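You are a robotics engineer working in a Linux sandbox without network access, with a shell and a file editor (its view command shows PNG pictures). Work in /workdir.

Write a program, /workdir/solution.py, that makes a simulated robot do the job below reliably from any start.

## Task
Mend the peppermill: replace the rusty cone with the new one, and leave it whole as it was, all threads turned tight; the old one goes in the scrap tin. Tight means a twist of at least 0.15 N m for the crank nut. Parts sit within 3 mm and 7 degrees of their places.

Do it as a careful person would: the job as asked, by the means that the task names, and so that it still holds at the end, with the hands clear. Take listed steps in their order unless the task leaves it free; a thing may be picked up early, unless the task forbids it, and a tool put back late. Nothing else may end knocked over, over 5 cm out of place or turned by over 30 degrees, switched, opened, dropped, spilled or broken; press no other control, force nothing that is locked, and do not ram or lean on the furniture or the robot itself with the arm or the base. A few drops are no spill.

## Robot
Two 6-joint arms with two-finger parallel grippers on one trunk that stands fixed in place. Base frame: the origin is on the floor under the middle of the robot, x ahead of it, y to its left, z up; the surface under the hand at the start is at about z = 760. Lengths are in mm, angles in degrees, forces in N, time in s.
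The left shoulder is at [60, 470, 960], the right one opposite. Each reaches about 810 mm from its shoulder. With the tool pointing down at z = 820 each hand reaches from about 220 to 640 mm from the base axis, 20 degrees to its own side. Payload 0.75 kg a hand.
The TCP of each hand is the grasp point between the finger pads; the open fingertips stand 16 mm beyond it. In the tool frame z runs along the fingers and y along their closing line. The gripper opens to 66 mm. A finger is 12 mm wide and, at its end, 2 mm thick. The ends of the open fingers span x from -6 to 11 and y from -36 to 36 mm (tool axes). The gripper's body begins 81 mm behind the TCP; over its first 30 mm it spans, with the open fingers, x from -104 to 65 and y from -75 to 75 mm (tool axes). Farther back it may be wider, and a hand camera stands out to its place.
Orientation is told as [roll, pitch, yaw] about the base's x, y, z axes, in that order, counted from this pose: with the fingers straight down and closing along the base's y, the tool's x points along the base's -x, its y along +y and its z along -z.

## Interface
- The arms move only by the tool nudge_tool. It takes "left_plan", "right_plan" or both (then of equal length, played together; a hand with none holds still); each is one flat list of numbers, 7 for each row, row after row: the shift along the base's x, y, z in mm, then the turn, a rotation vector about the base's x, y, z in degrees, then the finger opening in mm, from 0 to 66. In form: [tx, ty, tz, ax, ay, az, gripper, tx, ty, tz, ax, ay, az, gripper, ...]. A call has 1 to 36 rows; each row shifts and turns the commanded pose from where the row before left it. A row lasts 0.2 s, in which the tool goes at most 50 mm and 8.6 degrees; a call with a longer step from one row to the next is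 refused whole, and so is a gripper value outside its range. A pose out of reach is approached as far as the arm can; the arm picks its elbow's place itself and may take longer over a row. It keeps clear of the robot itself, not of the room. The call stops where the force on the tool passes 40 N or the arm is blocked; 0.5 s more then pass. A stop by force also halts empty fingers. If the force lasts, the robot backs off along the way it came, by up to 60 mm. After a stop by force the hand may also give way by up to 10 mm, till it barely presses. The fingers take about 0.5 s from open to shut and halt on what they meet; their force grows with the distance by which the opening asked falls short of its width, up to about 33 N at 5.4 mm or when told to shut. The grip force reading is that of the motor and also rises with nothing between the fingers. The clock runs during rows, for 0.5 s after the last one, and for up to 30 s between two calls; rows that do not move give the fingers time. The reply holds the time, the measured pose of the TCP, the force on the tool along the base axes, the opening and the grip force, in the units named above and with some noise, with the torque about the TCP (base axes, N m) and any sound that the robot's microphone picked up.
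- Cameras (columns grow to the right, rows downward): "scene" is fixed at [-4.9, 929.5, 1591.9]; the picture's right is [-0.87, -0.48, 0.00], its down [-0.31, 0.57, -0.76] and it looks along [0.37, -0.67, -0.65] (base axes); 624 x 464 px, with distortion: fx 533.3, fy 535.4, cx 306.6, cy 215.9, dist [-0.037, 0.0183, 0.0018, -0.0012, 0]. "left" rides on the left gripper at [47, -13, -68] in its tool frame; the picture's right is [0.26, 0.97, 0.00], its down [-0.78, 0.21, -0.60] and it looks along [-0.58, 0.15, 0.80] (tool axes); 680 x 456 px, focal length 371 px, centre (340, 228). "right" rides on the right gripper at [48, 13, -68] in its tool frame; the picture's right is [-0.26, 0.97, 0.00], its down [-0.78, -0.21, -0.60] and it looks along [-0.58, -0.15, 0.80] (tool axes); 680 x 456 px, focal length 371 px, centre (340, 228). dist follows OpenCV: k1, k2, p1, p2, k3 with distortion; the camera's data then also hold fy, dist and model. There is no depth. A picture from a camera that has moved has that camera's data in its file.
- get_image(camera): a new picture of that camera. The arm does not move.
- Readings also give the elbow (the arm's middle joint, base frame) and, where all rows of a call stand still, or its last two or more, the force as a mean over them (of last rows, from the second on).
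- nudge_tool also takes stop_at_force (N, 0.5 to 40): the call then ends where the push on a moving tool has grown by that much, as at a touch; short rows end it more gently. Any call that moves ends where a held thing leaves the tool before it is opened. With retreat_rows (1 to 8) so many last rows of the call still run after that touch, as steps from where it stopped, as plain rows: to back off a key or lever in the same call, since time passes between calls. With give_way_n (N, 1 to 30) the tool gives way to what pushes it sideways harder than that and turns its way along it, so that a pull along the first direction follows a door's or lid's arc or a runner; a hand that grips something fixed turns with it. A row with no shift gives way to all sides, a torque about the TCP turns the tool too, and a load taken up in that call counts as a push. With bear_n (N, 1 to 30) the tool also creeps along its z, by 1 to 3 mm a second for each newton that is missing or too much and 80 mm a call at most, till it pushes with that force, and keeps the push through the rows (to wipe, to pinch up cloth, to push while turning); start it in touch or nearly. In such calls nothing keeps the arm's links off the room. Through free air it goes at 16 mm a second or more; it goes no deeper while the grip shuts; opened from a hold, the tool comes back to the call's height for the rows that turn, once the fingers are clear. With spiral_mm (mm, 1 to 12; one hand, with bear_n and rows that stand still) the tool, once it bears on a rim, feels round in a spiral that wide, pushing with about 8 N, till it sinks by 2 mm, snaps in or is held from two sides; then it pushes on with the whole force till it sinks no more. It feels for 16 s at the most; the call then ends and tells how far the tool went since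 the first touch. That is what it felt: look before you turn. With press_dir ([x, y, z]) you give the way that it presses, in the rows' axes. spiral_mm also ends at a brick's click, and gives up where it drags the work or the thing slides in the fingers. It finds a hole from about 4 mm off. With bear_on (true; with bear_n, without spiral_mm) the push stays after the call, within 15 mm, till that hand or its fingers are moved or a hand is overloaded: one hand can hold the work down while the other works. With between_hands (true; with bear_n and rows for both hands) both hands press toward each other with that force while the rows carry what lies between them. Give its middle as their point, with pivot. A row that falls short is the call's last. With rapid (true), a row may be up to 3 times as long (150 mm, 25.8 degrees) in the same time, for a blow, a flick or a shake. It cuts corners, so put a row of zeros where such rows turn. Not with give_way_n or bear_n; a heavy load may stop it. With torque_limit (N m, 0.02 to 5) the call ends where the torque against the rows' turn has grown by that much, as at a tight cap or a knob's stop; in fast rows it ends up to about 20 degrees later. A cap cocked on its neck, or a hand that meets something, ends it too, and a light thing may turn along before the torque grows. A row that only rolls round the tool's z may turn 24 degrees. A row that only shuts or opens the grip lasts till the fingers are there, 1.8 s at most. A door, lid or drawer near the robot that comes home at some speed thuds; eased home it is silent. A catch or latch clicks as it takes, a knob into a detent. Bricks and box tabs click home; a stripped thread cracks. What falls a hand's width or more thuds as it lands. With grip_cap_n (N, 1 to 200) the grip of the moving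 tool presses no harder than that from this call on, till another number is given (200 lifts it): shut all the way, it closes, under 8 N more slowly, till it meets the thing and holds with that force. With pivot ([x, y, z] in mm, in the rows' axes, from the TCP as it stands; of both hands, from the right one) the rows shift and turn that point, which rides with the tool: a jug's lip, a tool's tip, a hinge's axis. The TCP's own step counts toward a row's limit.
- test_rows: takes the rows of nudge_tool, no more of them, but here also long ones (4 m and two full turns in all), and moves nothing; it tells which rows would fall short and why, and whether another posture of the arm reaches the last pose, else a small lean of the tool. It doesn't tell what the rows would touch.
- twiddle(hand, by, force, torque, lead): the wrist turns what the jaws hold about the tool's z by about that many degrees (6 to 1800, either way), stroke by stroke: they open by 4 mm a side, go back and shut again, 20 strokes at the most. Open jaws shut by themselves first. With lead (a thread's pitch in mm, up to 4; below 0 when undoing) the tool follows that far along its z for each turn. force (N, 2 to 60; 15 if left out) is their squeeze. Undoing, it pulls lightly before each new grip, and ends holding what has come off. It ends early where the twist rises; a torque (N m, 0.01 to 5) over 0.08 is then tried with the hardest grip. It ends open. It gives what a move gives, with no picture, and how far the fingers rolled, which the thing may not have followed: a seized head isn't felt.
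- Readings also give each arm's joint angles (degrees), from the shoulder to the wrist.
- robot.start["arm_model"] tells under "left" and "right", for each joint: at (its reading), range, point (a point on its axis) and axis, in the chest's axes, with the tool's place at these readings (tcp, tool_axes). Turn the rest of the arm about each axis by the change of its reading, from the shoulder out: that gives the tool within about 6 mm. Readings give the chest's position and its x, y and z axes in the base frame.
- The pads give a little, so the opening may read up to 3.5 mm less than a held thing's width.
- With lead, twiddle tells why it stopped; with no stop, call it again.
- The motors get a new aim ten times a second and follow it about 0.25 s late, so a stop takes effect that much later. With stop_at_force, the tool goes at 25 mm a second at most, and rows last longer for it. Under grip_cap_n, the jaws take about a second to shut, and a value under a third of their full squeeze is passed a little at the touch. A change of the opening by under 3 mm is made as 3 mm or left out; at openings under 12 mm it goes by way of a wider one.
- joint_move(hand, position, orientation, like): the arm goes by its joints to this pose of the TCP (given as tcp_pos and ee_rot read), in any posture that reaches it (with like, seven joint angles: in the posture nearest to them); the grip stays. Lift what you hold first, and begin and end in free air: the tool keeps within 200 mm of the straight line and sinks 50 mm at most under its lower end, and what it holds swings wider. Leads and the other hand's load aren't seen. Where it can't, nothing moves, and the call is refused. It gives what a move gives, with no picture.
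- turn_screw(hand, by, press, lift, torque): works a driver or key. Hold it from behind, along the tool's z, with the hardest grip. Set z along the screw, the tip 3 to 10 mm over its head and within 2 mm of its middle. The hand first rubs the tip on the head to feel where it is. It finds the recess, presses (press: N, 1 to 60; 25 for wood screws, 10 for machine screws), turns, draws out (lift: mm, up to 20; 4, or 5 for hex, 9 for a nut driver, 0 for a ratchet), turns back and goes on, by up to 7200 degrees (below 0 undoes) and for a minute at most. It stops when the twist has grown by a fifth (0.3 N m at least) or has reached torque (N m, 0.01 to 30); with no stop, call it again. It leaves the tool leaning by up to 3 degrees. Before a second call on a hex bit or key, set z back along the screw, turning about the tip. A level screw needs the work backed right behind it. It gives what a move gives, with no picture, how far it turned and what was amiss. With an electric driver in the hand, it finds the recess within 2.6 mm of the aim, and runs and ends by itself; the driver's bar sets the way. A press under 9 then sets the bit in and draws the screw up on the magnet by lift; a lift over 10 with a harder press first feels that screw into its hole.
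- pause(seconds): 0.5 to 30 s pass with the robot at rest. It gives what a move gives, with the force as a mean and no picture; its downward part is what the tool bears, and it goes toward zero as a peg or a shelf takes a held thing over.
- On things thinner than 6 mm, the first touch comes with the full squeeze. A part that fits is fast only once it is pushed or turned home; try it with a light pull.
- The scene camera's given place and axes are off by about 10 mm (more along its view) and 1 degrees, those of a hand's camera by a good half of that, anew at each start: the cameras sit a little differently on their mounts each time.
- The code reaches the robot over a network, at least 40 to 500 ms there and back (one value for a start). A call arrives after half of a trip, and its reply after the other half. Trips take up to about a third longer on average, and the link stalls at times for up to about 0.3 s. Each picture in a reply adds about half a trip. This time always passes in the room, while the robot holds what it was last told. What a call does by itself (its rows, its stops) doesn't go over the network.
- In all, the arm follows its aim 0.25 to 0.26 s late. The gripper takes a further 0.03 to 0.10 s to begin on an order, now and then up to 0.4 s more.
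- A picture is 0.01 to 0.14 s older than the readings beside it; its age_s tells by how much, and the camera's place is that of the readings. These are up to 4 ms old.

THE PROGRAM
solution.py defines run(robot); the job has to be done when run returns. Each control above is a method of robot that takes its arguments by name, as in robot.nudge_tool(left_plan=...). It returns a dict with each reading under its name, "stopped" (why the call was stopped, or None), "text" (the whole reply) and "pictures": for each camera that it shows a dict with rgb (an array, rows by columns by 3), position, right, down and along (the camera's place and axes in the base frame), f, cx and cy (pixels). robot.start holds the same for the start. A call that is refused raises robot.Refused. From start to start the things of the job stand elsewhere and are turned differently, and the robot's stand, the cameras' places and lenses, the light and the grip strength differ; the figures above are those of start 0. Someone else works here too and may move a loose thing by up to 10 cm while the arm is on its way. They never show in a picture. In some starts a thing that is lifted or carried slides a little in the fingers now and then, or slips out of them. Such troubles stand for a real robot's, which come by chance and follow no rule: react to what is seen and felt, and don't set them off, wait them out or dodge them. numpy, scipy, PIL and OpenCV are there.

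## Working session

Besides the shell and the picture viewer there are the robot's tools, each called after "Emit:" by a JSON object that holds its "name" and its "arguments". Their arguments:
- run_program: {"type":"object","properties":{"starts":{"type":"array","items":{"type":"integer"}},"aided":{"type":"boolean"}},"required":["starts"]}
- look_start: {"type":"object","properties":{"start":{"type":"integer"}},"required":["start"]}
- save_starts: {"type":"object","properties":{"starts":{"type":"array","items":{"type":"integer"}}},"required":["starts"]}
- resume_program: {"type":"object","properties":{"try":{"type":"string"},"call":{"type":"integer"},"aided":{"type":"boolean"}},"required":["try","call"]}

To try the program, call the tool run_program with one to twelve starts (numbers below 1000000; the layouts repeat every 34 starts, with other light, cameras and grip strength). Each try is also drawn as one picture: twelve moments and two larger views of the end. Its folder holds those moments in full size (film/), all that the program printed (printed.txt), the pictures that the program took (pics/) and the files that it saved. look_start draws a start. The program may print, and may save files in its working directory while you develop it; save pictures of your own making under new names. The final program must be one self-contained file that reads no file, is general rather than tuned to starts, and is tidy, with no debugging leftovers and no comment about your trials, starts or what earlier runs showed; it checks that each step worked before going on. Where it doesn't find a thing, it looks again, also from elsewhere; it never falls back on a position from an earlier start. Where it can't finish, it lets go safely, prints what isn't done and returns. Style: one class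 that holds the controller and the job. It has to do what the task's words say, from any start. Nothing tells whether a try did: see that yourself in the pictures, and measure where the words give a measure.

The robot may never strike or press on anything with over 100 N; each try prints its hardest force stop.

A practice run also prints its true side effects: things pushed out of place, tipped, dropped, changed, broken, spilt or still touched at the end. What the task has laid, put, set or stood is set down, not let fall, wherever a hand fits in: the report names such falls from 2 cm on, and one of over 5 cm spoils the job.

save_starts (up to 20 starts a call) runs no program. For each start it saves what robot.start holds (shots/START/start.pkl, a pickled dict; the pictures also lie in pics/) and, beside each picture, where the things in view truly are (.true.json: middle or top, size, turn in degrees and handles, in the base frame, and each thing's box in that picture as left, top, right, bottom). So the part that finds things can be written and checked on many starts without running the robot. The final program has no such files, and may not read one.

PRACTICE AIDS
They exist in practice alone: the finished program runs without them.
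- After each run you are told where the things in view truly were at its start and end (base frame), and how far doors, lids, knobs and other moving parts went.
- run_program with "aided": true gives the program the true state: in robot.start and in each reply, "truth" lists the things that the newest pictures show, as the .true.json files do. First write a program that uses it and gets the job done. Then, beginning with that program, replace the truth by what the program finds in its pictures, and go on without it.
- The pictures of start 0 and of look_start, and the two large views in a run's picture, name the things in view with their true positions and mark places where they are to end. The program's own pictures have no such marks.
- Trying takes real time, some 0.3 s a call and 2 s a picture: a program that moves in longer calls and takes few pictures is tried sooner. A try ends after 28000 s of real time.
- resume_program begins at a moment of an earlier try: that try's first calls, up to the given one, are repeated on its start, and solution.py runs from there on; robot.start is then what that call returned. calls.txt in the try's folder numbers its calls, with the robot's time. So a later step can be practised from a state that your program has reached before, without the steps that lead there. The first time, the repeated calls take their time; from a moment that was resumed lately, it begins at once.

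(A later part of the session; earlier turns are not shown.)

```bash
cd /workdir; d=$(ls -d runs/* | tail -1); echo $d; cat $d/log.txt
```

```text
runs/008_start1
#1 anch t 0.9 p [ 307.   175.5 1064. ] err None F [0.7, -0.8, 4.4] gap 66.0 0.0
fingers 0.8157521231295723 [-0.3 -3.1  3.8 -0.   0.2 -0.5]
sc 0.46 [-0.  -0.  -0.   3.  -1.3 -0. ] [410.4 119.5 761.4] -84.26626643823506
sc 0.54 [-0.  -0.5 -0.1  2.6 -0.7 -1.3] [407.3 120.5 764.1] -85.64733373945744
sc 0.53 [-0.  -0.2 -0.1  2.8 -0.9 -1.1] [408.4 119.5 762.4] -85.43534151112303
sc 0.47 [ 0.  -0.   0.   2.8 -1.2 -1. ] [409.  119.1 760.2] -85.34190683567175
sc 0.52 [ 0.   0.   0.   2.8 -1.3 -1. ] [409.2 119.  760. ] -85.32120966123271
[[-0.1  0.3 -0.8 -0.1 -0.1 -0.1]
 [ 0.4  0.3  0.7  0.2  0.1 -0. ]
 [ 0.1 -0.9  0.1  0.1  0.1  0. ]
 [-0.2  0.1  0.2  0.   0.1  0. ]
 [-0.1 -0.2 -0.4 -0.1 -0.1  0. ]]
#14 above t 27.9 p [409.  119.4 969.9] err [-0.3  0.4 -5.1  0.5  0.4  0.4] F [-7.7, 7.3, -1.8] gap 66.0 0.1
#17 settled t 31.3 p [409.3 119.4 974.3] err [ 0.1  0.4 -0.7  0.3 -0.  -0.2] F [-0.5, 0.6, -3.6] gap 66.0 0.1
[ 0.  -1.1 -0.6  0.   0.1 -0.1] [  45.2   28.6   65.2   -3.    87.5 -149.2]
#19 at t 34.7 p [408.6 118.2 950.8] err [-0.7 -0.8  1.3 -0.4 -0.2 -0.1] F [0.9, -1.0, 3.7] gap 36.0 0.0
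#20 settled t 35.8 p [408.9 118.8 949.4] err [-0.4 -0.2 -0.1 -0.2 -0.2 -0.1] F [0.2, -0.5, 2.3] gap 36.0 0.0
#21 free [ -0.3   0.4 186.9] tilt [0.1 0.1] q6 -144.1 lag [ 0.2 -0.4 -0.7 -0.1  0.3  0.4] [0.09, 0.05, -0.08] [0.6, 0.0, 1.9] 36.0
#22 free [  0.3   1.2 186.8] tilt [0.2 0.4] q6 -148.1 lag [ 0.2 -0.5 -0.6  0.2  0.2 -0.6] [-0.01, 0.0, 0.11] [-1.4, 1.4, 0.7] 36.0
#23 shut [  0.2   0.5 186.5] tilt [0.3 0.2] q6 -148.2 lag [ 0.2 -0.5 -0.7  0.1  0.4 -0.5] [-0.14, 0.05, 0.04] [0.8, -0.1, 3.0] 21.4
#24 r [  0.2   0.6 186.5] tilt [0.2 0.2] q6 -147.3 lag [ 0.2 -0.5 -0.7  0.1  0.3  0.7] [0.03, 0.12, -0.26] [0.5, -0.2, 4.4] 21.4
#25 r [  0.2   0.6 186.5] tilt [0.3 0.3] q6 -145.6 lag [ 0.2 -0.5 -0.8  0.2  0.5  0.9] [0.07, 0.1, -0.22] [0.9, -0.9, 4.1] 21.4
#26 r [  0.2   0.7 186.5] tilt [0.3 0.3] q6 -143.4 lag [ 0.2 -0.5 -0.7  0.2  0.4  0.7] [0.08, 0.07, -0.22] [0.5, 0.2, 3.9] 21.4
#27 r [  0.2   0.7 186.6] tilt [0.3 0.3] q6 -141.4 lag [ 0.1 -0.5 -0.7  0.2  0.3  0.7] [0.05, 0.07, -0.2] [1.2, 0.6, 3.8] 21.4
#28 r [  0.2   0.7 186.6] tilt [0.3 0.3] q6 -139.2 lag [ 0.2 -0.5 -0.7  0.2  0.4  0.5] [0.07, 0.08, -0.23] [-0.2, 1.1, 3.2] 21.4
#29 r [  0.2   0.7 186.6] tilt [0.3 0.3] q6 -137.4 lag [ 0.2 -0.5 -0.7  0.2  0.3  0.7] [0.09, 0.1, -0.22] [0.9, -0.4, 3.5] 21.4
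#30 r [  0.2   0.8 186.6] tilt [0.3 0.3] q6 -135.1 lag [ 0.1 -0.5 -0.7  0.3  0.4  0.5] [0.07, 0.05, -0.21] [0.2, -0.1, 2.3] 21.4
#31 r [  0.2   0.8 186.6] tilt [0.4 0.3] q6 -133.3 lag [ 0.1 -0.4 -0.8  0.2  0.4  0.7] [0.14, 0.01, -0.2] [2.2, -0.1, 4.0] 21.4
#32 r [  0.2   0.9 186.6] tilt [0.2 0.2] q6 -131.2 lag [ 0.2 -0.5 -0.7  0.1  0.4  0.6] [0.14, 0.24, -0.17] [2.7, -2.6, 4.7] 21.4
#33 r [  0.2   0.9 186.6] tilt [0.3 0.3] q6 -129.0 lag [ 0.2 -0.4 -0.8  0.2  0.4  0.3] [0.1, 0.15, -0.16] [2.6, -0.9, 5.3] 21.4
#34 r [  0.2   0.9 186.6] tilt [0.3 0.3] q6 -127.1 lag [ 0.2 -0.4 -0.8  0.2  0.4  0.4] [0.12, 0.2, -0.16] [3.5, -1.6, 3.7] 21.4
#35 r [  0.2   1.  186.6] tilt [0.3 0.3] q6 -125.0 lag [ 0.2 -0.5 -0.8  0.2  0.4  0.3] [0.08, 0.18, -0.11] [3.3, -2.3, 4.3] 21.4
#36 big [ -0.6  -0.2 187.2] tilt [-0.1  0.2] q6 150.5 lag [ 0.1 -0.6 -0.5 -0.1  0.1  0.8] [-0.09, 0.09, -0.17] [-2.9, 4.0, -1.0] 21.4
     truth crank nut [410.0, 128.0, 941.0] yaw -144.0 tilt 0
     truth mill crank [415.0, 95.0, 937.0] yaw -80.0 tilt 2
#39 back [  0.2  -0.1 186.3] tilt [0.2 0.3] q6 -147.9 lag [ 0.1 -0.7 -0.6  0.1  0.4 -0.8] [0.09, 0.04, 0.09] [3.0, -3.4, 1.8] 36.2
  #41 nudge_tool stopped in row 12 (left hand): the held thing left the tool; the commanded pose is now the measured one ['stopped in row 12 (left hand): the held thing left the tool; the commanded pose is now the measured one']
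#41 big [ -7.8  -4.6 186.3] tilt [-0.8  0.4] q6 69.9 lag [0. 0. 0. 0. 0. 0.] [0.12, 0.03, 0.07] [3.3, -3.2, 1.0] 0.0
     truth crank nut [424.0, 119.0, 942.0] yaw 85.0 tilt 0
     truth mill crank [429.0, 85.0, 936.0] yaw -82.0 tilt 4
  #44 nudge_tool None ['left hand out of reach, approached as far as the arm can: row 13 (row 13: joint 6 at its end (1 is at the shoulder); short by 1.0 mm and 14.0 degrees)']
#44 back [  6.2   5.4 189.6] tilt [-0.4  2.8] q6 -174.5 lag [0. 0. 0. 0. 0. 0.] [-0.12, 0.11, 0.23] [9.4, -4.1, 5.1] 35.5
#46 big [-10.5  -7.  187.2] tilt [-2.5  3.3] q6 123.7 lag [-1.9 -0.9  0.8 -1.2 -1.7  1.8] [0.05, 0.11, -0.14] [3.5, -4.9, 6.1] 0.0
     truth crank nut [407.0, 95.0, 942.0] yaw 71.0 tilt 0
     truth mill crank [411.0, 61.0, 936.0] yaw -85.0 tilt 4
#49 back [ -1.   -1.6 189.5] tilt [-0.4  2.7] q6 -174.2 lag [-1.1  0.1 -0.4 -0.1  0.4 -0.2] [-0.16, -0.1, 0.16] [2.4, -0.4, 0.9] 35.8
#51 big [ -9.   -6.9 189.1] tilt [-2.2  3.2] q6 123.5 lag [-1.8 -0.9  0.8 -1.1 -1.5  2. ] [-0.05, -0.09, -0.08] [-0.6, 1.7, -0.2] 0.0
     truth crank nut [402.0, 94.0, 942.0] yaw 172.0 tilt 0
     truth mill crank [407.0, 60.0, 936.0] yaw -83.0 tilt 5
#54 back [ -0.1  -0.9 188.1] tilt [-0.7  2.9] q6 -174.8 lag [-0.9 -0.3 -0.3 -0.2  0.3  0.4] [-0.12, -0.12, 0.19] [5.8, -3.4, 0.2] 35.5
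#56 big [ -8.7  -6.7 188.2] tilt [-2.3  3.4] q6 123.6 lag [-1.8 -1.1  0.7 -1.  -1.4  1.9] [0.08, 0.04, -0.1] [5.3, -6.5, 1.7] 0.0
     truth crank nut [397.0, 93.0, 942.0] yaw -78.0 tilt 0
     truth mill crank [403.0, 59.0, 936.0] yaw -82.0 tilt 6
#59 back [ -0.2   0.3 188.8] tilt [-0.7  3.4] q6 -174.3 lag [-1.  -0.3 -0.3  0.1  0.  -0.2] [-0.18, -0.07, 0.16] [4.2, -0.8, 0.2] 35.5
#61 big [ -9.6  -7.3 189.4] tilt [-2.3  3.4] q6 123.8 lag [-1.9 -1.   0.6 -1.  -1.4  1.7] [0.01, 0.01, -0.11] [4.8, -6.6, 0.6] 0.0
     truth crank nut [394.0, 93.0, 943.0] yaw 16.0 tilt 0
     truth mill crank [399.0, 59.0, 935.0] yaw -83.0 tilt 7
#64 back [ -0.4  -0.8 190. ] tilt [-0.6  3. ] q6 -174.5 lag [-1.  -0.2 -0.6 -0.   0.5 -0. ] [-0.04, -0.08, 0.19] [5.6, -2.9, 1.6] 35.5
#66 big [ -8.8  -7.3 191.9] tilt [-2.3  3.2] q6 123.6 lag [-1.7 -1.   0.8 -1.2 -1.5  1.9] [0.04, 0.07, -0.11] [5.3, -7.0, 1.7] 0.0
     truth crank nut [392.0, 93.0, 943.0] yaw 97.0 tilt 0
     truth mill crank [397.0, 58.0, 935.0] yaw -83.0 tilt 7
#69 back [ -1.4  -1.2 190.1] tilt [-0.8  3.2] q6 -174.3 lag [-1.1 -0.4 -0.5 -0.1  0.3 -0.2] [0.08, 0.08, 0.23] [9.2, -6.4, 1.9] 35.5
#71 big [ -9.2  -7.2 191.6] tilt [-2.4  3.4] q6 123.7 lag [-1.8 -1.1  0.7 -1.1 -1.4  1.8] [0.07, 0.06, -0.1] [7.5, -6.8, 1.5] 0.0
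     truth crank nut [391.0, 93.0, 943.0] yaw 177.0 tilt 0
     truth peppermill [385.0, 92.0, 851.0] yaw -83.0 tilt 0
     truth mill crank [395.0, 58.0, 935.0] yaw -83.0 tilt 8
```

```bash
cd /workdir; ls; cat build.sh; wc -l src/*.py; cat src/a_geometry.py src/b_shapes.py
```

```text
__pycache__
build.sh
core.py
pics
runs
shots
solution.py
src
start0
tools
v
#!/bin/bash
# build.sh [exp-file]: dev build;  build.sh final: final build
cd /workdir
cat src/a_geometry.py src/b_shapes.py src/c_models.py src/d_job.py > core.py
if [ "$1" = final ]; then cp core.py solution.py; else cat core.py src/dev.py src/${1:-exp}.py > solution.py; fi
python3 -m py_compile solution.py
  105 src/a_geometry.py
  181 src/b_shapes.py
   33 src/c_models.py
  174 src/d_job.py
   30 src/dev.py
   36 src/exp.py
  559 total
"""Mends the peppermill: takes it apart, swaps the rusty cone for the new one, and rebuilds it."""

from types import SimpleNamespace

import cv2
import numpy as np
from numpy.linalg import inv, norm
from scipy.optimize import least_squares
from scipy.spatial import ConvexHull
from scipy.spatial.transform import Rotation


# Poses are 4 x 4 matrices; lengths are in mm and angles in degrees.

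DOWN = np.diag([-1.0, 1.0, -1.0])
JOINTS = [0, 1, 3, 4, 5, 6]


def turn(vector):
    return Rotation.from_rotvec(vector, degrees=True).as_matrix()


def angles(rotation):
    return Rotation.from_matrix(rotation).as_rotvec(degrees=True)


def pose(position=(0, 0, 0), rotation=np.eye(3)):
    matrix = np.eye(4)
    matrix[:3, :3], matrix[:3, 3] = rotation, position
    return matrix


def upright(position, yaw=0.0):
    return pose(position, turn([0, 0, yaw]))


def pointing(position, yaw, lean=0.0):
    """The pose of a hand that faces along yaw, its fingers leaning forward from straight down."""
    return pose(position, turn([0, 0, yaw]) @ turn([0, -lean, 0]) @ DOWN)


def raised(place, height):
    return pose((0, 0, height)) @ place


def shifted(place, step):
    return place @ pose(step[:3], turn(step[3:]))


def carry(matrix, points):
    return np.asarray(points, float) @ matrix[:3, :3].T + matrix[:3, 3]


def difference(to, start):
    """The shift and the turn, in the outer frame's axes, that lead from one pose to another."""
    return np.append(to[:3, 3] - start[:3, 3], angles(to[:3, :3] @ start[:3, :3].T))


def advanced(place, step):
    return pose(place[:3, 3] + step[:3], turn(step[3:]) @ place[:3, :3])


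def bearing(vector):
    return np.degrees(np.arctan2(vector[1], vector[0]))


def heading(yaw):
    return turn([0, 0, yaw])[:, 0]


def wrapped(angle, period=360):
    return (angle + period / 2) % period - period / 2


def slant(place):
    return np.degrees(np.arccos(np.clip(place[2, 2], -1, 1)))


def rigid(axes):
    return Rotation.from_matrix(np.transpose(axes)).as_matrix()


def kinematics(arm, joints):
    """The tool's pose at these joint angles, and its Jacobian."""
    frame, axes, points = np.eye(4), [], []
    for axis, point, change in zip(arm.axes, arm.points, joints - arm.rest):
        axes.append(frame[:3, :3] @ axis)
        points.append(carry(frame, point))
        rotation = turn(axis * change)
        frame = frame @ pose(point - rotation @ point, rotation)
    tool = frame @ arm.tool
    return tool, np.vstack([np.radians(np.cross(axes, tool[:3, 3] - np.array(points))).T, np.transpose(axes)])


def solve_joints(arm, target, joints):
    for _ in range(30):
        tool, jacobian = kinematics(arm, joints)
        error = difference(target, tool)
        if np.abs(error).max() < 0.005:
            break
        step = np.linalg.solve(jacobian.T @ jacobian + 1e-4 * np.eye(6), jacobian.T @ error)
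        joints = joints + step * min(1, 15 / np.abs(step).max())
    return joints


# A thing is modelled as a list of convex solids, whose outline is fitted to the edges in a picture.

def solid(points):
    hull = ConvexHull(points)
    first, second = np.repeat(np.arange(len(hull.simplices)), 3), hull.neighbors.ravel()
    ends = hull.simplices[:, [[1, 2], [0, 2], [0, 1]]].reshape(-1, 2)
    bend = np.sum(hull.equations[first, :3] * hull.equations[second, :3], axis=1)
    keep = (first < second) & (bend < 0.9999)
    return SimpleNamespace(planes=np.unique(hull.equations.round(5), axis=0), ends=hull.points[ends[keep]],
                           sides=hull.equations[np.stack([first, second], 1)[keep]], sharp=bend[keep] < 0.8)


def lathe(profile, x=0.0, y=0.0, facets=40):
    arc = np.linspace(0, 2 * np.pi, facets, endpoint=False)
    return solid([(x + r * np.cos(a), y + r * np.sin(a), z) for r, z in profile for a in arc])


def block(xs, ys, zs):
    return solid([(x, y, z) for x in xs for y in ys for z in zs])


def wires(segments):
    """Bare edges that are seen from every side and hide nothing."""
    sides = np.tile([[0, 0, 0, 1.0], [0, 0, 0, -1.0]], (len(segments), 1, 1))
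    return SimpleNamespace(planes=sides[0, :1], ends=np.array(segments, float), sides=sides,
                           sharp=np.zeros(len(segments), bool))


def ring(radius, z, x=0.0, y=0.0):
    arc = np.linspace(0, 2 * np.pi, 33)
    points = np.stack([x + radius * np.cos(arc), y + radius * np.sin(arc), z + 0 * arc], 1)
    return wires(np.stack([points[:-1], points[1:]], 1))


def placed(solids, place):
    back = inv(place)
    return [SimpleNamespace(planes=body.planes @ back, ends=carry(place, body.ends), sides=body.sides @ back,
                            sharp=body.sharp) for body in solids]


def hidden(points, eye, solids):
    covered = np.zeros(len(points), bool)
    for body in solids:
        normals, offsets = body.planes[:, :3], body.planes[:, 3] + 0.4
        here, there = points @ normals.T + offsets, eye @ normals.T + offsets
        crossing = here / (here - there + 1e-12)
        enter = np.where(here > 0, np.where(there > 0, 2, crossing), 0).max(1)
        leave = np.where((here <= 0) & (there > 0), crossing, 1).min(1)
        covered |= enter < leave
    return covered


def outline(solids, eye, spacing):
    """Evenly spaced points, with their tangents, on the silhouettes and creases that the eye sees."""
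    points, tangents = [], []
    for body in solids:
        facing = body.sides @ np.append(eye, 1) > 0
        shown = (facing[:, 0] != facing[:, 1]) | (facing.all(1) & body.sharp)
        starts, stops = body.ends[shown].transpose(1, 0, 2)
        length = norm(stops - starts, axis=1)
        count = np.diff(np.round(np.append(0, np.cumsum(length)) / spacing)).astype(int)
        edge = np.repeat(np.arange(len(starts)), count)
        share = (np.arange(len(edge)) - np.repeat(np.cumsum(count) - count, count) + 0.5) / count[edge]
        points.append(starts[edge] + (stops - starts)[edge] * share[:, None])
        tangents.append(((stops - starts) / length[:, None])[edge])
    points, tangents = np.vstack(points), np.vstack(tangents)
    seen = ~hidden(points, eye, solids)
    return points[seen], tangents[seen]


def prepare(picture, camera):
    """A view: the picture's colours and their slopes, the camera's pose, and which pixels are of use."""
    rgb = np.asarray(picture["rgb"], np.float32) / 255
    lab = cv2.cvtColor(rgb ** 0.8, cv2.COLOR_RGB2Lab)
    smooth = cv2.GaussianBlur(lab * np.float32([1, 1.4, 1.4]), (0, 0), 0.9)
    return SimpleNamespace(rgb=rgb, lab=lab, camera=camera, focal=picture["f"],
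                           slopes=[cv2.Sobel(smooth, -1, dx, 1 - dx, scale=1 / 8) for dx in (1, 0)],
                           centre=np.array([picture["cx"], picture["cy"]]) - 0.5,
                           free=np.ones(lab.shape[:2], np.uint8))


def project(view, points, place=np.eye(4)):
    points = carry(inv(view.camera) @ place, points)
    return view.focal * points[..., :2] / np.maximum(points[..., 2:], 1) + view.centre


def ray(view, pixel):
    direction = view.camera[:3, :3] @ np.append((pixel - view.centre) / view.focal, 1)
    return direction / norm(direction)


def on_level(view, pixel, height):
    direction = ray(view, pixel)
    return view.camera[:3, 3] + direction * (height - view.camera[2, 3]) / min(direction[2], -0.05)


def sample(image, pixels):
    pixels = pixels.astype(np.float32)
    return cv2.remap(image, pixels[..., 0], pixels[..., 1], cv2.INTER_LINEAR)


def silhouette(view, solids, place, margin=0):
    mask = np.zeros(view.free.shape, np.uint8)
    for body in solids:
        pixels = project(view, body.ends.reshape(-1, 3), place).clip(-5000, 5000)
        cv2.fillConvexPoly(mask, cv2.convexHull(pixels.round().astype(np.int32)), 1)
    return cv2.dilate(mask, np.ones((2 * margin + 1,) * 2)) > 0


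def contour(view, solids, place, pitch=3):
    """The outline's usable points, their pixels, and its normals there."""
    eye = carry(inv(place), view.camera[:3, 3])
    points, tangents = outline(solids, eye, pitch * norm(eye) / view.focal)
    pixels = project(view, points, place)
    ahead = project(view, points + 0.1 * tangents, place) - pixels
    normals = ahead[:, ::-1] * [1, -1] / (norm(ahead, axis=1, keepdims=True) + 1e-9)
    usable = ((pixels > 3) & (pixels < np.array(view.free.shape[::-1]) - 4)).all(1)
    usable[usable] = view.free[tuple(pixels[usable].round().astype(int).T[::-1])] > 0
    return points[usable], pixels[usable], normals[usable]


def edge_strength(slopes, pixels, normals):
    """How steep the colours are across and along the outline at these pixels."""
    gx, gy = (sample(slope, pixels) for slope in slopes)
    nx, ny = normals[..., :1], normals[..., 1:]
    return norm(gx * nx + gy * ny, axis=-1), norm(gx * ny - gy * nx, axis=-1)


def edge_peaks(view, pixels, normals, reach):
    steps = np.arange(-reach - 1, reach + 2.0)
    line = pixels[:, None] + steps[:, None] * normals[:, None]
    across, along = edge_strength(view.slopes, line, normals[:, None])
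    left, middle, right = across[:, :-2], across[:, 1:-1], across[:, 2:]
    peak = (middle > left) & (middle >= right) & (sample(view.free, line)[:, 1:-1] > 0)
    offset = steps[1:-1] + peak * 0.5 * (left - right) / np.minimum(left + right - 2 * middle, -1e-6)
    strength = np.maximum(middle - 1.5 * along[:, 1:-1] - 0.3, 0) * peak
    return offset, strength / (strength + 1.5)


def slide(view, solids, place, reach, step=2):
    """Slides the outline over the picture; gives the best pose at the same distance, and its score."""
    _, pixels, normals = contour(view, solids, place, 5)
    if len(pixels) < 10:
        return place, 0.0
    grid = np.arange(-reach, reach + 1, step)
    shifts = np.stack(np.meshgrid(grid, grid), -1).reshape(-1, 1, 2)
    slopes = [cv2.GaussianBlur(slope, (0, 0), 0.5 * step) for slope in view.slopes]
    across, along = edge_strength(slopes, pixels + shifts, normals)
    strength = np.maximum(across - 1.5 * along - 0.2, 0)
    scores = (strength / (strength + 1) * sample(view.free, pixels + shifts)).mean(1)
    middle = pixels.mean(0)
    swing = turn(np.degrees(np.cross(ray(view, middle), ray(view, middle + shifts[scores.argmax(), 0]))))
    eye = view.camera[:3, 3]
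    return pose(eye + swing @ (place[:3, 3] - eye), place[:3, :3]), float(scores.max())


def refine(view, solids, guess, spread, reaches=(12, 6, 3), start=None):
    """Fits the outline to the edges nearby; spread is how far the guess may be off along and about its axes.

    Gives the pose, and the mean strength of the edges under the outline."""
    place = guess if start is None else start
    stiffness = np.diag(1 / np.square(spread))
    for reach in reaches:
        points, pixels, normals = contour(view, solids, place)
        if len(points) < 12:
            return guess, 0.0
        offset, strength = edge_peaks(view, pixels, normals, reach)
        slope = np.stack([np.sum((project(view, points, shifted(place, 0.01 * axis)) - pixels) * normals, 1)
                          for axis in np.eye(6)], 1) / 0.01
        for width in np.geomspace(reach / 2, max(reach / 5, 0.7), 6):
            moved = np.sum((project(view, points, place) - pixels) * normals, 1)
            pull = strength * np.exp(-0.5 * ((offset - moved[:, None]) / width) ** 2)
            total = pull.sum(1)
            error = (pull * offset).sum(1) / (total + 1e-9) - moved
            weight = total / (total + 0.3) * np.minimum(total, 1) ** 0.5 / (6 * width ** 2)
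            away = difference(inv(guess) @ place, np.eye(4))
            place = shifted(place, np.linalg.solve(slope.T * weight @ slope + stiffness,
                                                   slope.T * weight @ error - stiffness @ away))
    return place, float(total.mean())
```

```bash
cd /workdir; cat src/c_models.py src/d_job.py src/dev.py src/exp.py; cat tools/show.py tools/mont.py
```

```text
# The hand. Finger corners are in the tool's axes, y counted outward from the finger's inner face.

OPEN = 66.0
MOUNT = {"left": pose((47.5, -12.5, -67.9), rigid([[0.256, 0.9667, 0], [-0.7757, 0.2053, -0.5967],
                                                    [-0.5769, 0.1527, 0.8025]])),
         "right": pose((47.5, 12.5, -67.9), rigid([[-0.256, 0.9667, 0], [-0.7757, -0.2053, -0.5967],
                                                   [-0.5769, -0.1527, 0.8025]]))}
FINGER_EDGES = np.array([[[8.55, 0.1, 16], [-1.95, 0, 16]], [[9.3, 2.2, 11.7], [13.8, 14.4, -12.8]],
                         [[-3, 0.3, 13], [-14.95, 3.6, -20]]])
FINGER_HULL = np.array([[8.55, 0, 16], [-1.95, 0, 16], [19, 29, -42], [-28, 7, -56], [17, 3.6, -42],
                        [-26, 50, -50], [23, 40, -30]])
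PLAY = np.array([0.25, 0.65, 0.4, 0.08, 0.12, 0.2])
LEAST_STEP = np.array([0.12, 0.2, 0.3, 0.02, 0.02, 0.1])


def both_fingers(points, gap):
    return [points * [1, side, 1] + [0, side * gap / 2, 0] for side in (-1, 1)]


# The mill stands on its origin with x along the crank; each part has its origin under its own middle.

BASE = [block((-56.8, 56.8), (-56.8, 56.8), (0, 7.5)), block((-49.8, 49.8), (-49.8, 49.8), (6.5, 71.5)),
        block((-54.6, 54.6), (-54.6, 54.6), (70.6, 76.8))]
BASE += [ring(3, 77.2, x, y) for x in (-43.1, 43.1) for y in (-43.1, 43.1)]
HOPPER = [lathe([(26.3, -1), (26.3, 39)]), lathe([(26.3, 37), (30.3, 41), (30.3, 59.5)])]
LID = [lathe([(31, 5.3), (31, 8.3), (10, 15.6)]), lathe([(10, 15.6), (10, 28)])]
CRANK = [block((-9.9, 9.9), (-9.9, 9.9), (0, 10)), block((9.9, 74.5), (-5.9, 5.9), (0.3, 4.8)),
         lathe([(10.8, 10), (10.8, 30.7), (6.3, 35)], 66)]
NUT = [lathe([(11.8, 0), (11.8, 14), (7.4, 18.4), (2, 20.1)])]
SEATS = {"hopper": 78, "lid": 132, "crank": 160, "nut": 170}
SHAPES = {"hopper": HOPPER, "lid": LID, "crank": CRANK, "nut": NUT}


class Trouble(Exception):
    pass


class Mender:
    def __init__(self, robot):
        self.robot = robot
        self.reply = robot.start
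        self.arms = {hand: self.read_arm(hand) for hand in ("left", "right")}
        self.mill = None
        self.table = 760.0
        self.fitted = ["hopper", "lid", "crank", "nut"]

    # Arms

    def read_arm(self, hand):
        model, chest = self.reply["arm_model"][hand], np.array(self.reply["chest position"])
        axes = np.array(model["axis"])[JOINTS]
        arm = SimpleNamespace(axes=axes / norm(axes, axis=1, keepdims=True),
                              points=np.array(model["point"])[JOINTS] + chest, rest=np.array(model["at"])[JOINTS],
                              tool=pose(chest + model["tcp"], rigid(model["tool_axes"])), offsets=np.zeros(6),
                              shift=np.zeros(3), sag=np.zeros(6), gap=OPEN, mount=MOUNT[hand],
                              command=self.read_tool(hand))
        arm.joints = solve_joints(arm, self.read_tool(hand), arm.rest)
        arm.told_mount = inv(self.read_tool(hand)) @ self.read_camera(self.reply["pictures"][hand])
        return arm

    def read_tool(self, hand):
        rotation = Rotation.from_euler("xyz", self.reply[hand + "_ee_rot"], degrees=True).as_matrix()
        return pose(self.reply[hand + "_tcp_pos"], rotation @ DOWN)

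    @staticmethod
    def read_camera(picture):
        return pose(picture["position"], rigid([picture["right"], picture["down"], picture["along"]]))

    def take_reply(self, reply):
        self.reply = reply
        for hand, arm in self.arms.items():
            arm.joints = solve_joints(arm, self.read_tool(hand), np.array(reply[hand + "_joint angles"])[JOINTS])

    def tool(self, hand):
        """Where the hand truly is, by the calibration."""
        arm = self.arms[hand]
        return pose(arm.shift) @ kinematics(arm, arm.joints + arm.offsets)[0]

    def joints_for(self, hand, target, near):
        arm = self.arms[hand]
        return solve_joints(arm, pose(-arm.shift) @ target, near + arm.offsets) - arm.offsets

    def follow(self, hand, path, **options):
        """Leads the joints along a path, each commanded past its friction on the side it moves to."""
        arm = self.arms[hand]
        lag = solve_joints(arm, arm.command, arm.joints) - arm.joints
        play = np.clip(lag - arm.sag, -PLAY, PLAY)
        arm.sag, anchor, commands = lag - play, arm.joints.copy(), []
        for index, joints in enumerate(path):
            way = path[min(index + 1, len(path) - 1)] - anchor
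            moving = np.abs(way) > LEAST_STEP
            play[moving] = (np.sign(way) * PLAY)[moving]
            anchor[moving] = joints[moving]
            commands.append(kinematics(arm, joints + arm.sag + play)[0])
        return self.send(hand, commands + commands[-1:], **options)

    def send(self, hand, commands, **options):
        """Sends commanded poses as rows; tells whether they all ran."""
        arm = self.arms[hand]
        for first in range(0, len(commands), 36):
            plan = []
            for command in commands[first:first + 36]:
                plan += [*map(float, difference(command, arm.command)), float(arm.gap)]
                arm.command = command
            self.take_reply(self.robot.nudge_tool(**{hand + "_plan": plan}, **options))
            if self.reply["stopped"] or "out of reach" in self.reply["text"]:
                arm.command = self.read_tool(hand)
                return False
        return True

    def anchor(self, hand):
        """Commands the present pose outright, so that the command is known exactly."""
        arm = self.arms[hand]
        arm.command = kinematics(arm, arm.joints + arm.sag)[0]
        orientation = Rotation.from_matrix(arm.command[:3, :3] @ DOWN).as_euler("xyz", degrees=True)
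        self.take_reply(self.robot.joint_move(hand=hand, position=arm.command[:3, 3].tolist(),
                                              orientation=orientation.tolist()))

    def roll(self, hand, angle, rise=0.0, pace=20, **options):
        """Turns the hand about its own axis, clockwise as seen from the wrist."""
        start, count = self.arms[hand].command, int(np.ceil(abs(angle) / pace))
        return self.send(hand, [shifted(start, np.array([0, 0, -rise, 0, 0, angle]) * (k + 1) / count)
                                for k in range(count)], **options)

    def move(self, hand, *targets, stride=30, **options):
        """Moves the hand in straight lines through these poses; tells whether nothing stopped it."""
        path, joints, start = [], self.arms[hand].joints, self.tool(hand)
        for target in targets:
            step = difference(target, start)
            count = int(np.ceil(max(norm(step[:3]) / stride, norm(step[3:]) / 6.5, 0.1)))
            for share in np.arange(1, count + 1) / count:
                joints = self.joints_for(hand, advanced(start, step * share), joints)
                path.append(joints)
            start = target
        return self.follow(hand, path, **options)

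    def settle(self, hand, target, within=0.5, height=1.5):
        """Corrects the hand's pose; the wrist makes the steps that are too small for the big joints."""
        arm = self.arms[hand]
        weights = np.array([1, 1, min(1, within / height), 0.5, 0.5, 0.5])
        for _ in range(7):
            error = difference(target, self.tool(hand))
            if norm(error[:2]) < within and abs(error[2]) < height and norm(error[3:]) < 0.6 + within:
                return True
            jacobian = kinematics(arm, arm.joints)[1]
            step = np.linalg.solve(jacobian, error)
            free = (np.abs(step) > LEAST_STEP) | (np.arange(6) > 2)
            step[:] = 0
            step[free] = np.linalg.lstsq(jacobian[:, free] * weights[:, None], error * weights, rcond=None)[0]
            self.follow(hand, [arm.joints + step])
        return False

    def set_gap(self, hand, gap, **options):
        self.arms[hand].gap = gap
        self.take_reply(self.robot.nudge_tool(**{hand + "_plan": [0, 0, 0, 0, 0, 0, float(gap)] * 2}, **options))
        return self.reply[hand + "_finger_gap"]

    def radial(self, hand, point):
        return bearing(np.asarray(point)[:2] - self.arms[hand].points[1, :2])

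    # Seeing

    def look(self, hand):
        arm = self.arms[hand]
        picture = self.robot.get_image(camera=hand)["pictures"][hand]
        arm.joints = solve_joints(arm, self.read_camera(picture) @ inv(arm.told_mount), arm.joints)
        view = prepare(picture, self.tool(hand) @ arm.mount)
        view.joints = arm.joints
        fingers = [solid(points) for points in both_fingers(FINGER_HULL, self.reply[hand + "_finger_gap"])]
        view.free[silhouette(view, fingers, self.tool(hand), 4)] = 0
        return view

    def calibrate_camera(self, hand):
        """Finds where the hand's camera sits from the outline of the open fingers."""
        arm = self.arms[hand]
        view = self.look(hand)
        view.free[:], view.camera = 1, MOUNT[hand]
        edges = [wires(points) for points in both_fingers(FINGER_EDGES, OPEN)]
        tries = [slide(view, edges, pose(MOUNT[hand][:3, 2] * depth), 60, 3) for depth in range(-18, 19, 3)]
        start = max(tries, key=lambda found: found[1])[0]
        tool, score = refine(view, edges, np.eye(4), (8, 8, 10, 0.5, 0.5, 0.5), (10, 5, 3), start)
        arm.mount = inv(tool) @ MOUNT[hand]
        return score

    def mill_shape(self):
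        return BASE + [body for name in self.fitted for body in placed(SHAPES[name], pose((0, 0, SEATS[name])))]

    def calibrate_arm(self, hand, sightings):
        """Finds the joints' offsets, the camera's tilt and the mill's pose that explain these sightings of it."""
        arm = self.arms[hand]
        weights = np.array([1, 1, 1, 3, 3, 3]) / 0.5
        spread = np.array([0.01, 0.4, 0.4, 3, 3, 3, 0.3, 0.3, 0.3, 100, 100, 100, 100])
        mill = upright(self.mill[:3, 3], bearing(self.mill[:, 0]))

        def errors(x):
            stand = advanced(mill, np.array([*x[9:12], 0, 0, x[12]]))
            mount = pose(rotation=turn(x[6:9])) @ arm.mount
            return np.concatenate([difference(stand @ inv(mount @ seen), kinematics(arm, joints + x[:6])[0]) * weights
                                   for joints, seen in sightings] + [x / spread])

        fit = least_squares(errors, np.zeros(13), loss="soft_l1")
        arm.offsets, arm.mount = fit.x[:6], pose(rotation=turn(fit.x[6:9])) @ arm.mount
        self.mill = advanced(mill, np.array([*fit.x[9:12], 0, 0, fit.x[12]]))
        self.table = self.mill[2, 3]
        return fit.fun[:-13].reshape(-1, 6) / weights


import pickle, time
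np.set_printoptions(suppress=True, precision=1, linewidth=160)
LOG = open('log.txt', 'w', buffering=1)
def log(*a): print(*a, file=LOG)
class Spy:
    def __init__(s, r): s.r = r; s.start = r.start; s.Refused = r.Refused; s.T = {}; s.n = 0; s.tr(r.start); s.calls = []
    def tr(s, r):
        for t in r.get('truth', []): s.T[t['name']] = t
    def __getattr__(s, k):
        def f(**a):
            r = getattr(s.r, k)(**a); s.n += 1; s.tr(r)
            s.calls.append((k, a, {x: y for x, y in r.items() if x != 'pictures'}))
            x = [t for t in r['text'].split('\n') if not t.startswith(('left_', 'right_', 'chest', 't:', 'left joints', 'right joints', 'taken'))]
            if x or r['stopped']: log('  #%d' % s.n, k, r['stopped'], x)
            return r
        return f
class Dev(Mender):
    nv = 0
    def look(s, hand, tag=''):
        v = super().look(hand); v.name = 'v%03d' % s.robot.n; s.lastview = v
        cv2.imwrite(v.name + '.png', (v.rgb[:, :, ::-1] * 255).round().astype(np.uint8))
        pickle.dump(dict(camera=v.camera, tool=s.tool(hand), joints=v.joints, gap=s.reply[hand + '_finger_gap'], mill=s.mill, table=s.table, truth=dict(s.robot.T), hand=hand, fitted=list(s.fitted), mount=s.arms[hand].mount), open(v.name + '.pkl', 'wb'))
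        return v
    def st(s, tag, hand='left', target=None):
        t = s.tool(hand)
        log('#%d' % s.robot.n, tag, 't', s.reply['t'], 'p', t[:3, 3], 'err', None if target is None else difference(t, target), 'F', s.reply[hand + '_ft_force'], 'gap', s.reply[hand + '_finger_gap'], s.reply[hand + '_grip_force'])
    def truth(s, *names):
        for n in names:
            t = s.robot.T.get(n)
            if t: log('     truth', n, t['centre'], 'yaw', t['yaw'], 'tilt', t['tilt'])
def run(robot):
    m = Dev(Spy(robot)); L = 'left'
    try: exp(m, L)
    finally: pickle.dump(m.robot.calls, open('calls.pkl', 'wb'))
def calib(m, L):
    t = m.robot.T['brass hopper']; m.mill = upright(t['centre'][:2] + [760], t['yaw'])
    m.anchor(L); m.st('anch')
    m.move('right', pointing((280, -300, 1066), 0))
    c = m.mill[:3, 3]; r = m.radial(L, c); S = []
    for k, (dy, back, z, lean) in enumerate([(0, 110, 300, 0), (-50, 70, 235, 0), (45, 70, 235, 0), (0, 70, 190, 22), (0, 40, 235, 0)]):
        m.move(L, pointing(c - heading(r + dy) * back + [0, 0, z], r + dy, lean))
        if k == 0: log('fingers', m.calibrate_camera(L), difference(m.arms[L].mount, MOUNT[L]))
        v = m.look(L); sh = m.mill_shape()
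        p = slide(v, sh, m.mill, 60)[0] if k < 2 else m.mill
        p, sc = refine(v, sh, p, (10, 10, 10, 4, 4, 4) if k < 2 else (3, 3, 3, 1, 1, 1), (16, 10, 6, 3) if k < 2 else (10, 5, 3))
        S.append((v.joints, inv(v.camera) @ p)); mount = m.arms[L].mount
        e = m.calibrate_arm(L, S)
        if k < 4: m.arms[L].mount = mount
        log('sc %.2f' % sc, m.arms[L].offsets, m.mill[:3, 3], bearing(m.mill[:, 0]))
    log(e.round(2))
def exp(m, L):
    calib(m, L); A = m.arms[L]
    c = m.mill[:3, 3]; r = m.radial(L, c)
    T = pointing(c + [0, 0, 215], r - 150); m.move(L, T); m.st('above', L, T); m.settle(L, T); m.st('settled', L, T); log(A.sag, A.joints)
    m.set_gap(L, 36)
    T = pointing(c + [0, 0, 189.5], r - 150); m.move(L, T, stride=8); m.st('at', L, T); m.settle(L, T, height=1); m.st('settled', L, T)
    def tq(tag):
        log('#%d' % m.robot.n, tag, m.tool(L)[:3, 3] - c, 'tilt', m.tool(L)[:2, 2] * 57.3, 'q6', A.joints[5].round(1), 'lag', (solve_joints(A, A.command, A.joints) - A.joints), m.reply['left_moment'], m.reply['left_ft_force'], m.reply['left_finger_gap'])
    m.roll(L, -5); tq('free'); m.roll(L, 5); tq('free')
    m.set_gap(L, 0); tq('shut')
    for k in range(12): m.roll(L, -2); tq('r')
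    m.roll(L, -276, 1); tq('big')
    for k in range(7):
        m.set_gap(L, 36); m.robot.get_image(camera='left'); m.truth('crank nut', 'mill crank')
        m.roll(L, 300); tq('back'); m.set_gap(L, 0); m.roll(L, -300, 1.3); tq('big')
    m.look(L); m.truth('crank nut', 'peppermill', 'mill crank')
import sys,pickle,glob; sys.path[:0]=['/workdir','/workdir/tools']
from core import *
from mont import mont
np.set_printoptions(suppress=True,precision=2,linewidth=160)
def load(f,mask=True):
    d=pickle.load(open(f[:-4]+'.pkl','rb'));rgb=cv2.imread(f)[:,:,::-1].copy()
    v=prepare(dict(rgb=rgb,f=370.7,cx=340,cy=228),d['camera']);v.d=d;v.name=f
    if mask: v.free[silhouette(v,[solid(p) for p in both_fingers(FINGER_HULL,d['gap'])],d['tool'],4)]=0
    return v
def draw(v,items=(),scale=1,gamma=.7,mask=False):
    im=cv2.resize((255*v.rgb[:,:,::-1]**gamma).astype(np.uint8),None,fx=scale,fy=scale,interpolation=cv2.INTER_CUBIC)
    if mask:
        cs,_=cv2.findContours(1-v.free,cv2.RETR_LIST,cv2.CHAIN_APPROX_NONE);cv2.drawContours(im,[(c*scale).astype(int) for c in cs],-1,(255,0,0),1)
    for k,(s,p) in enumerate(items):
        for q in contour(v,s,p)[1]: cv2.circle(im,tuple(map(int,((q+.5)*scale-.5).round())),1 if scale>1.5 else 0,[(0,255,255),(255,0,255),(0,255,0),(0,0,255)][k%4],-1)
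    return im
def millshape(f): return Mender.mill_shape(SimpleNamespace(fitted=f))
import cv2,sys,numpy as np
def mont(files,cols,out,scale=1,labels=None):
    ims=[cv2.imread(f) if isinstance(f,str) else f for f in files]
    ims=[cv2.resize(i,None,fx=scale,fy=scale,interpolation=cv2.INTER_AREA if scale<1 else cv2.INTER_CUBIC) for i in ims]
    h=max(i.shape[0] for i in ims);w=max(i.shape[1] for i in ims)
    rows=(len(ims)+cols-1)//cols
    M=np.zeros((rows*h,cols*w,3),np.uint8)
    for k,i in enumerate(ims):
        r,c=divmod(k,cols);M[r*h:r*h+i.shape[0],c*w:c*w+i.shape[1]]=i
        l=labels[k] if labels else (files[k][-28:] if isinstance(files[k],str) else str(k))
        cv2.putText(M,str(l),(c*w+4,r*h+14),0,0.45,(0,0,0),3);cv2.putText(M,str(l),(c*w+4,r*h+14),0,0.45,(0,255,255),1)
    cv2.imwrite(out,M)
if __name__=='__main__':
    mont(sys.argv[4:],int(sys.argv[2]),sys.argv[1],float(sys.argv[3]))
```

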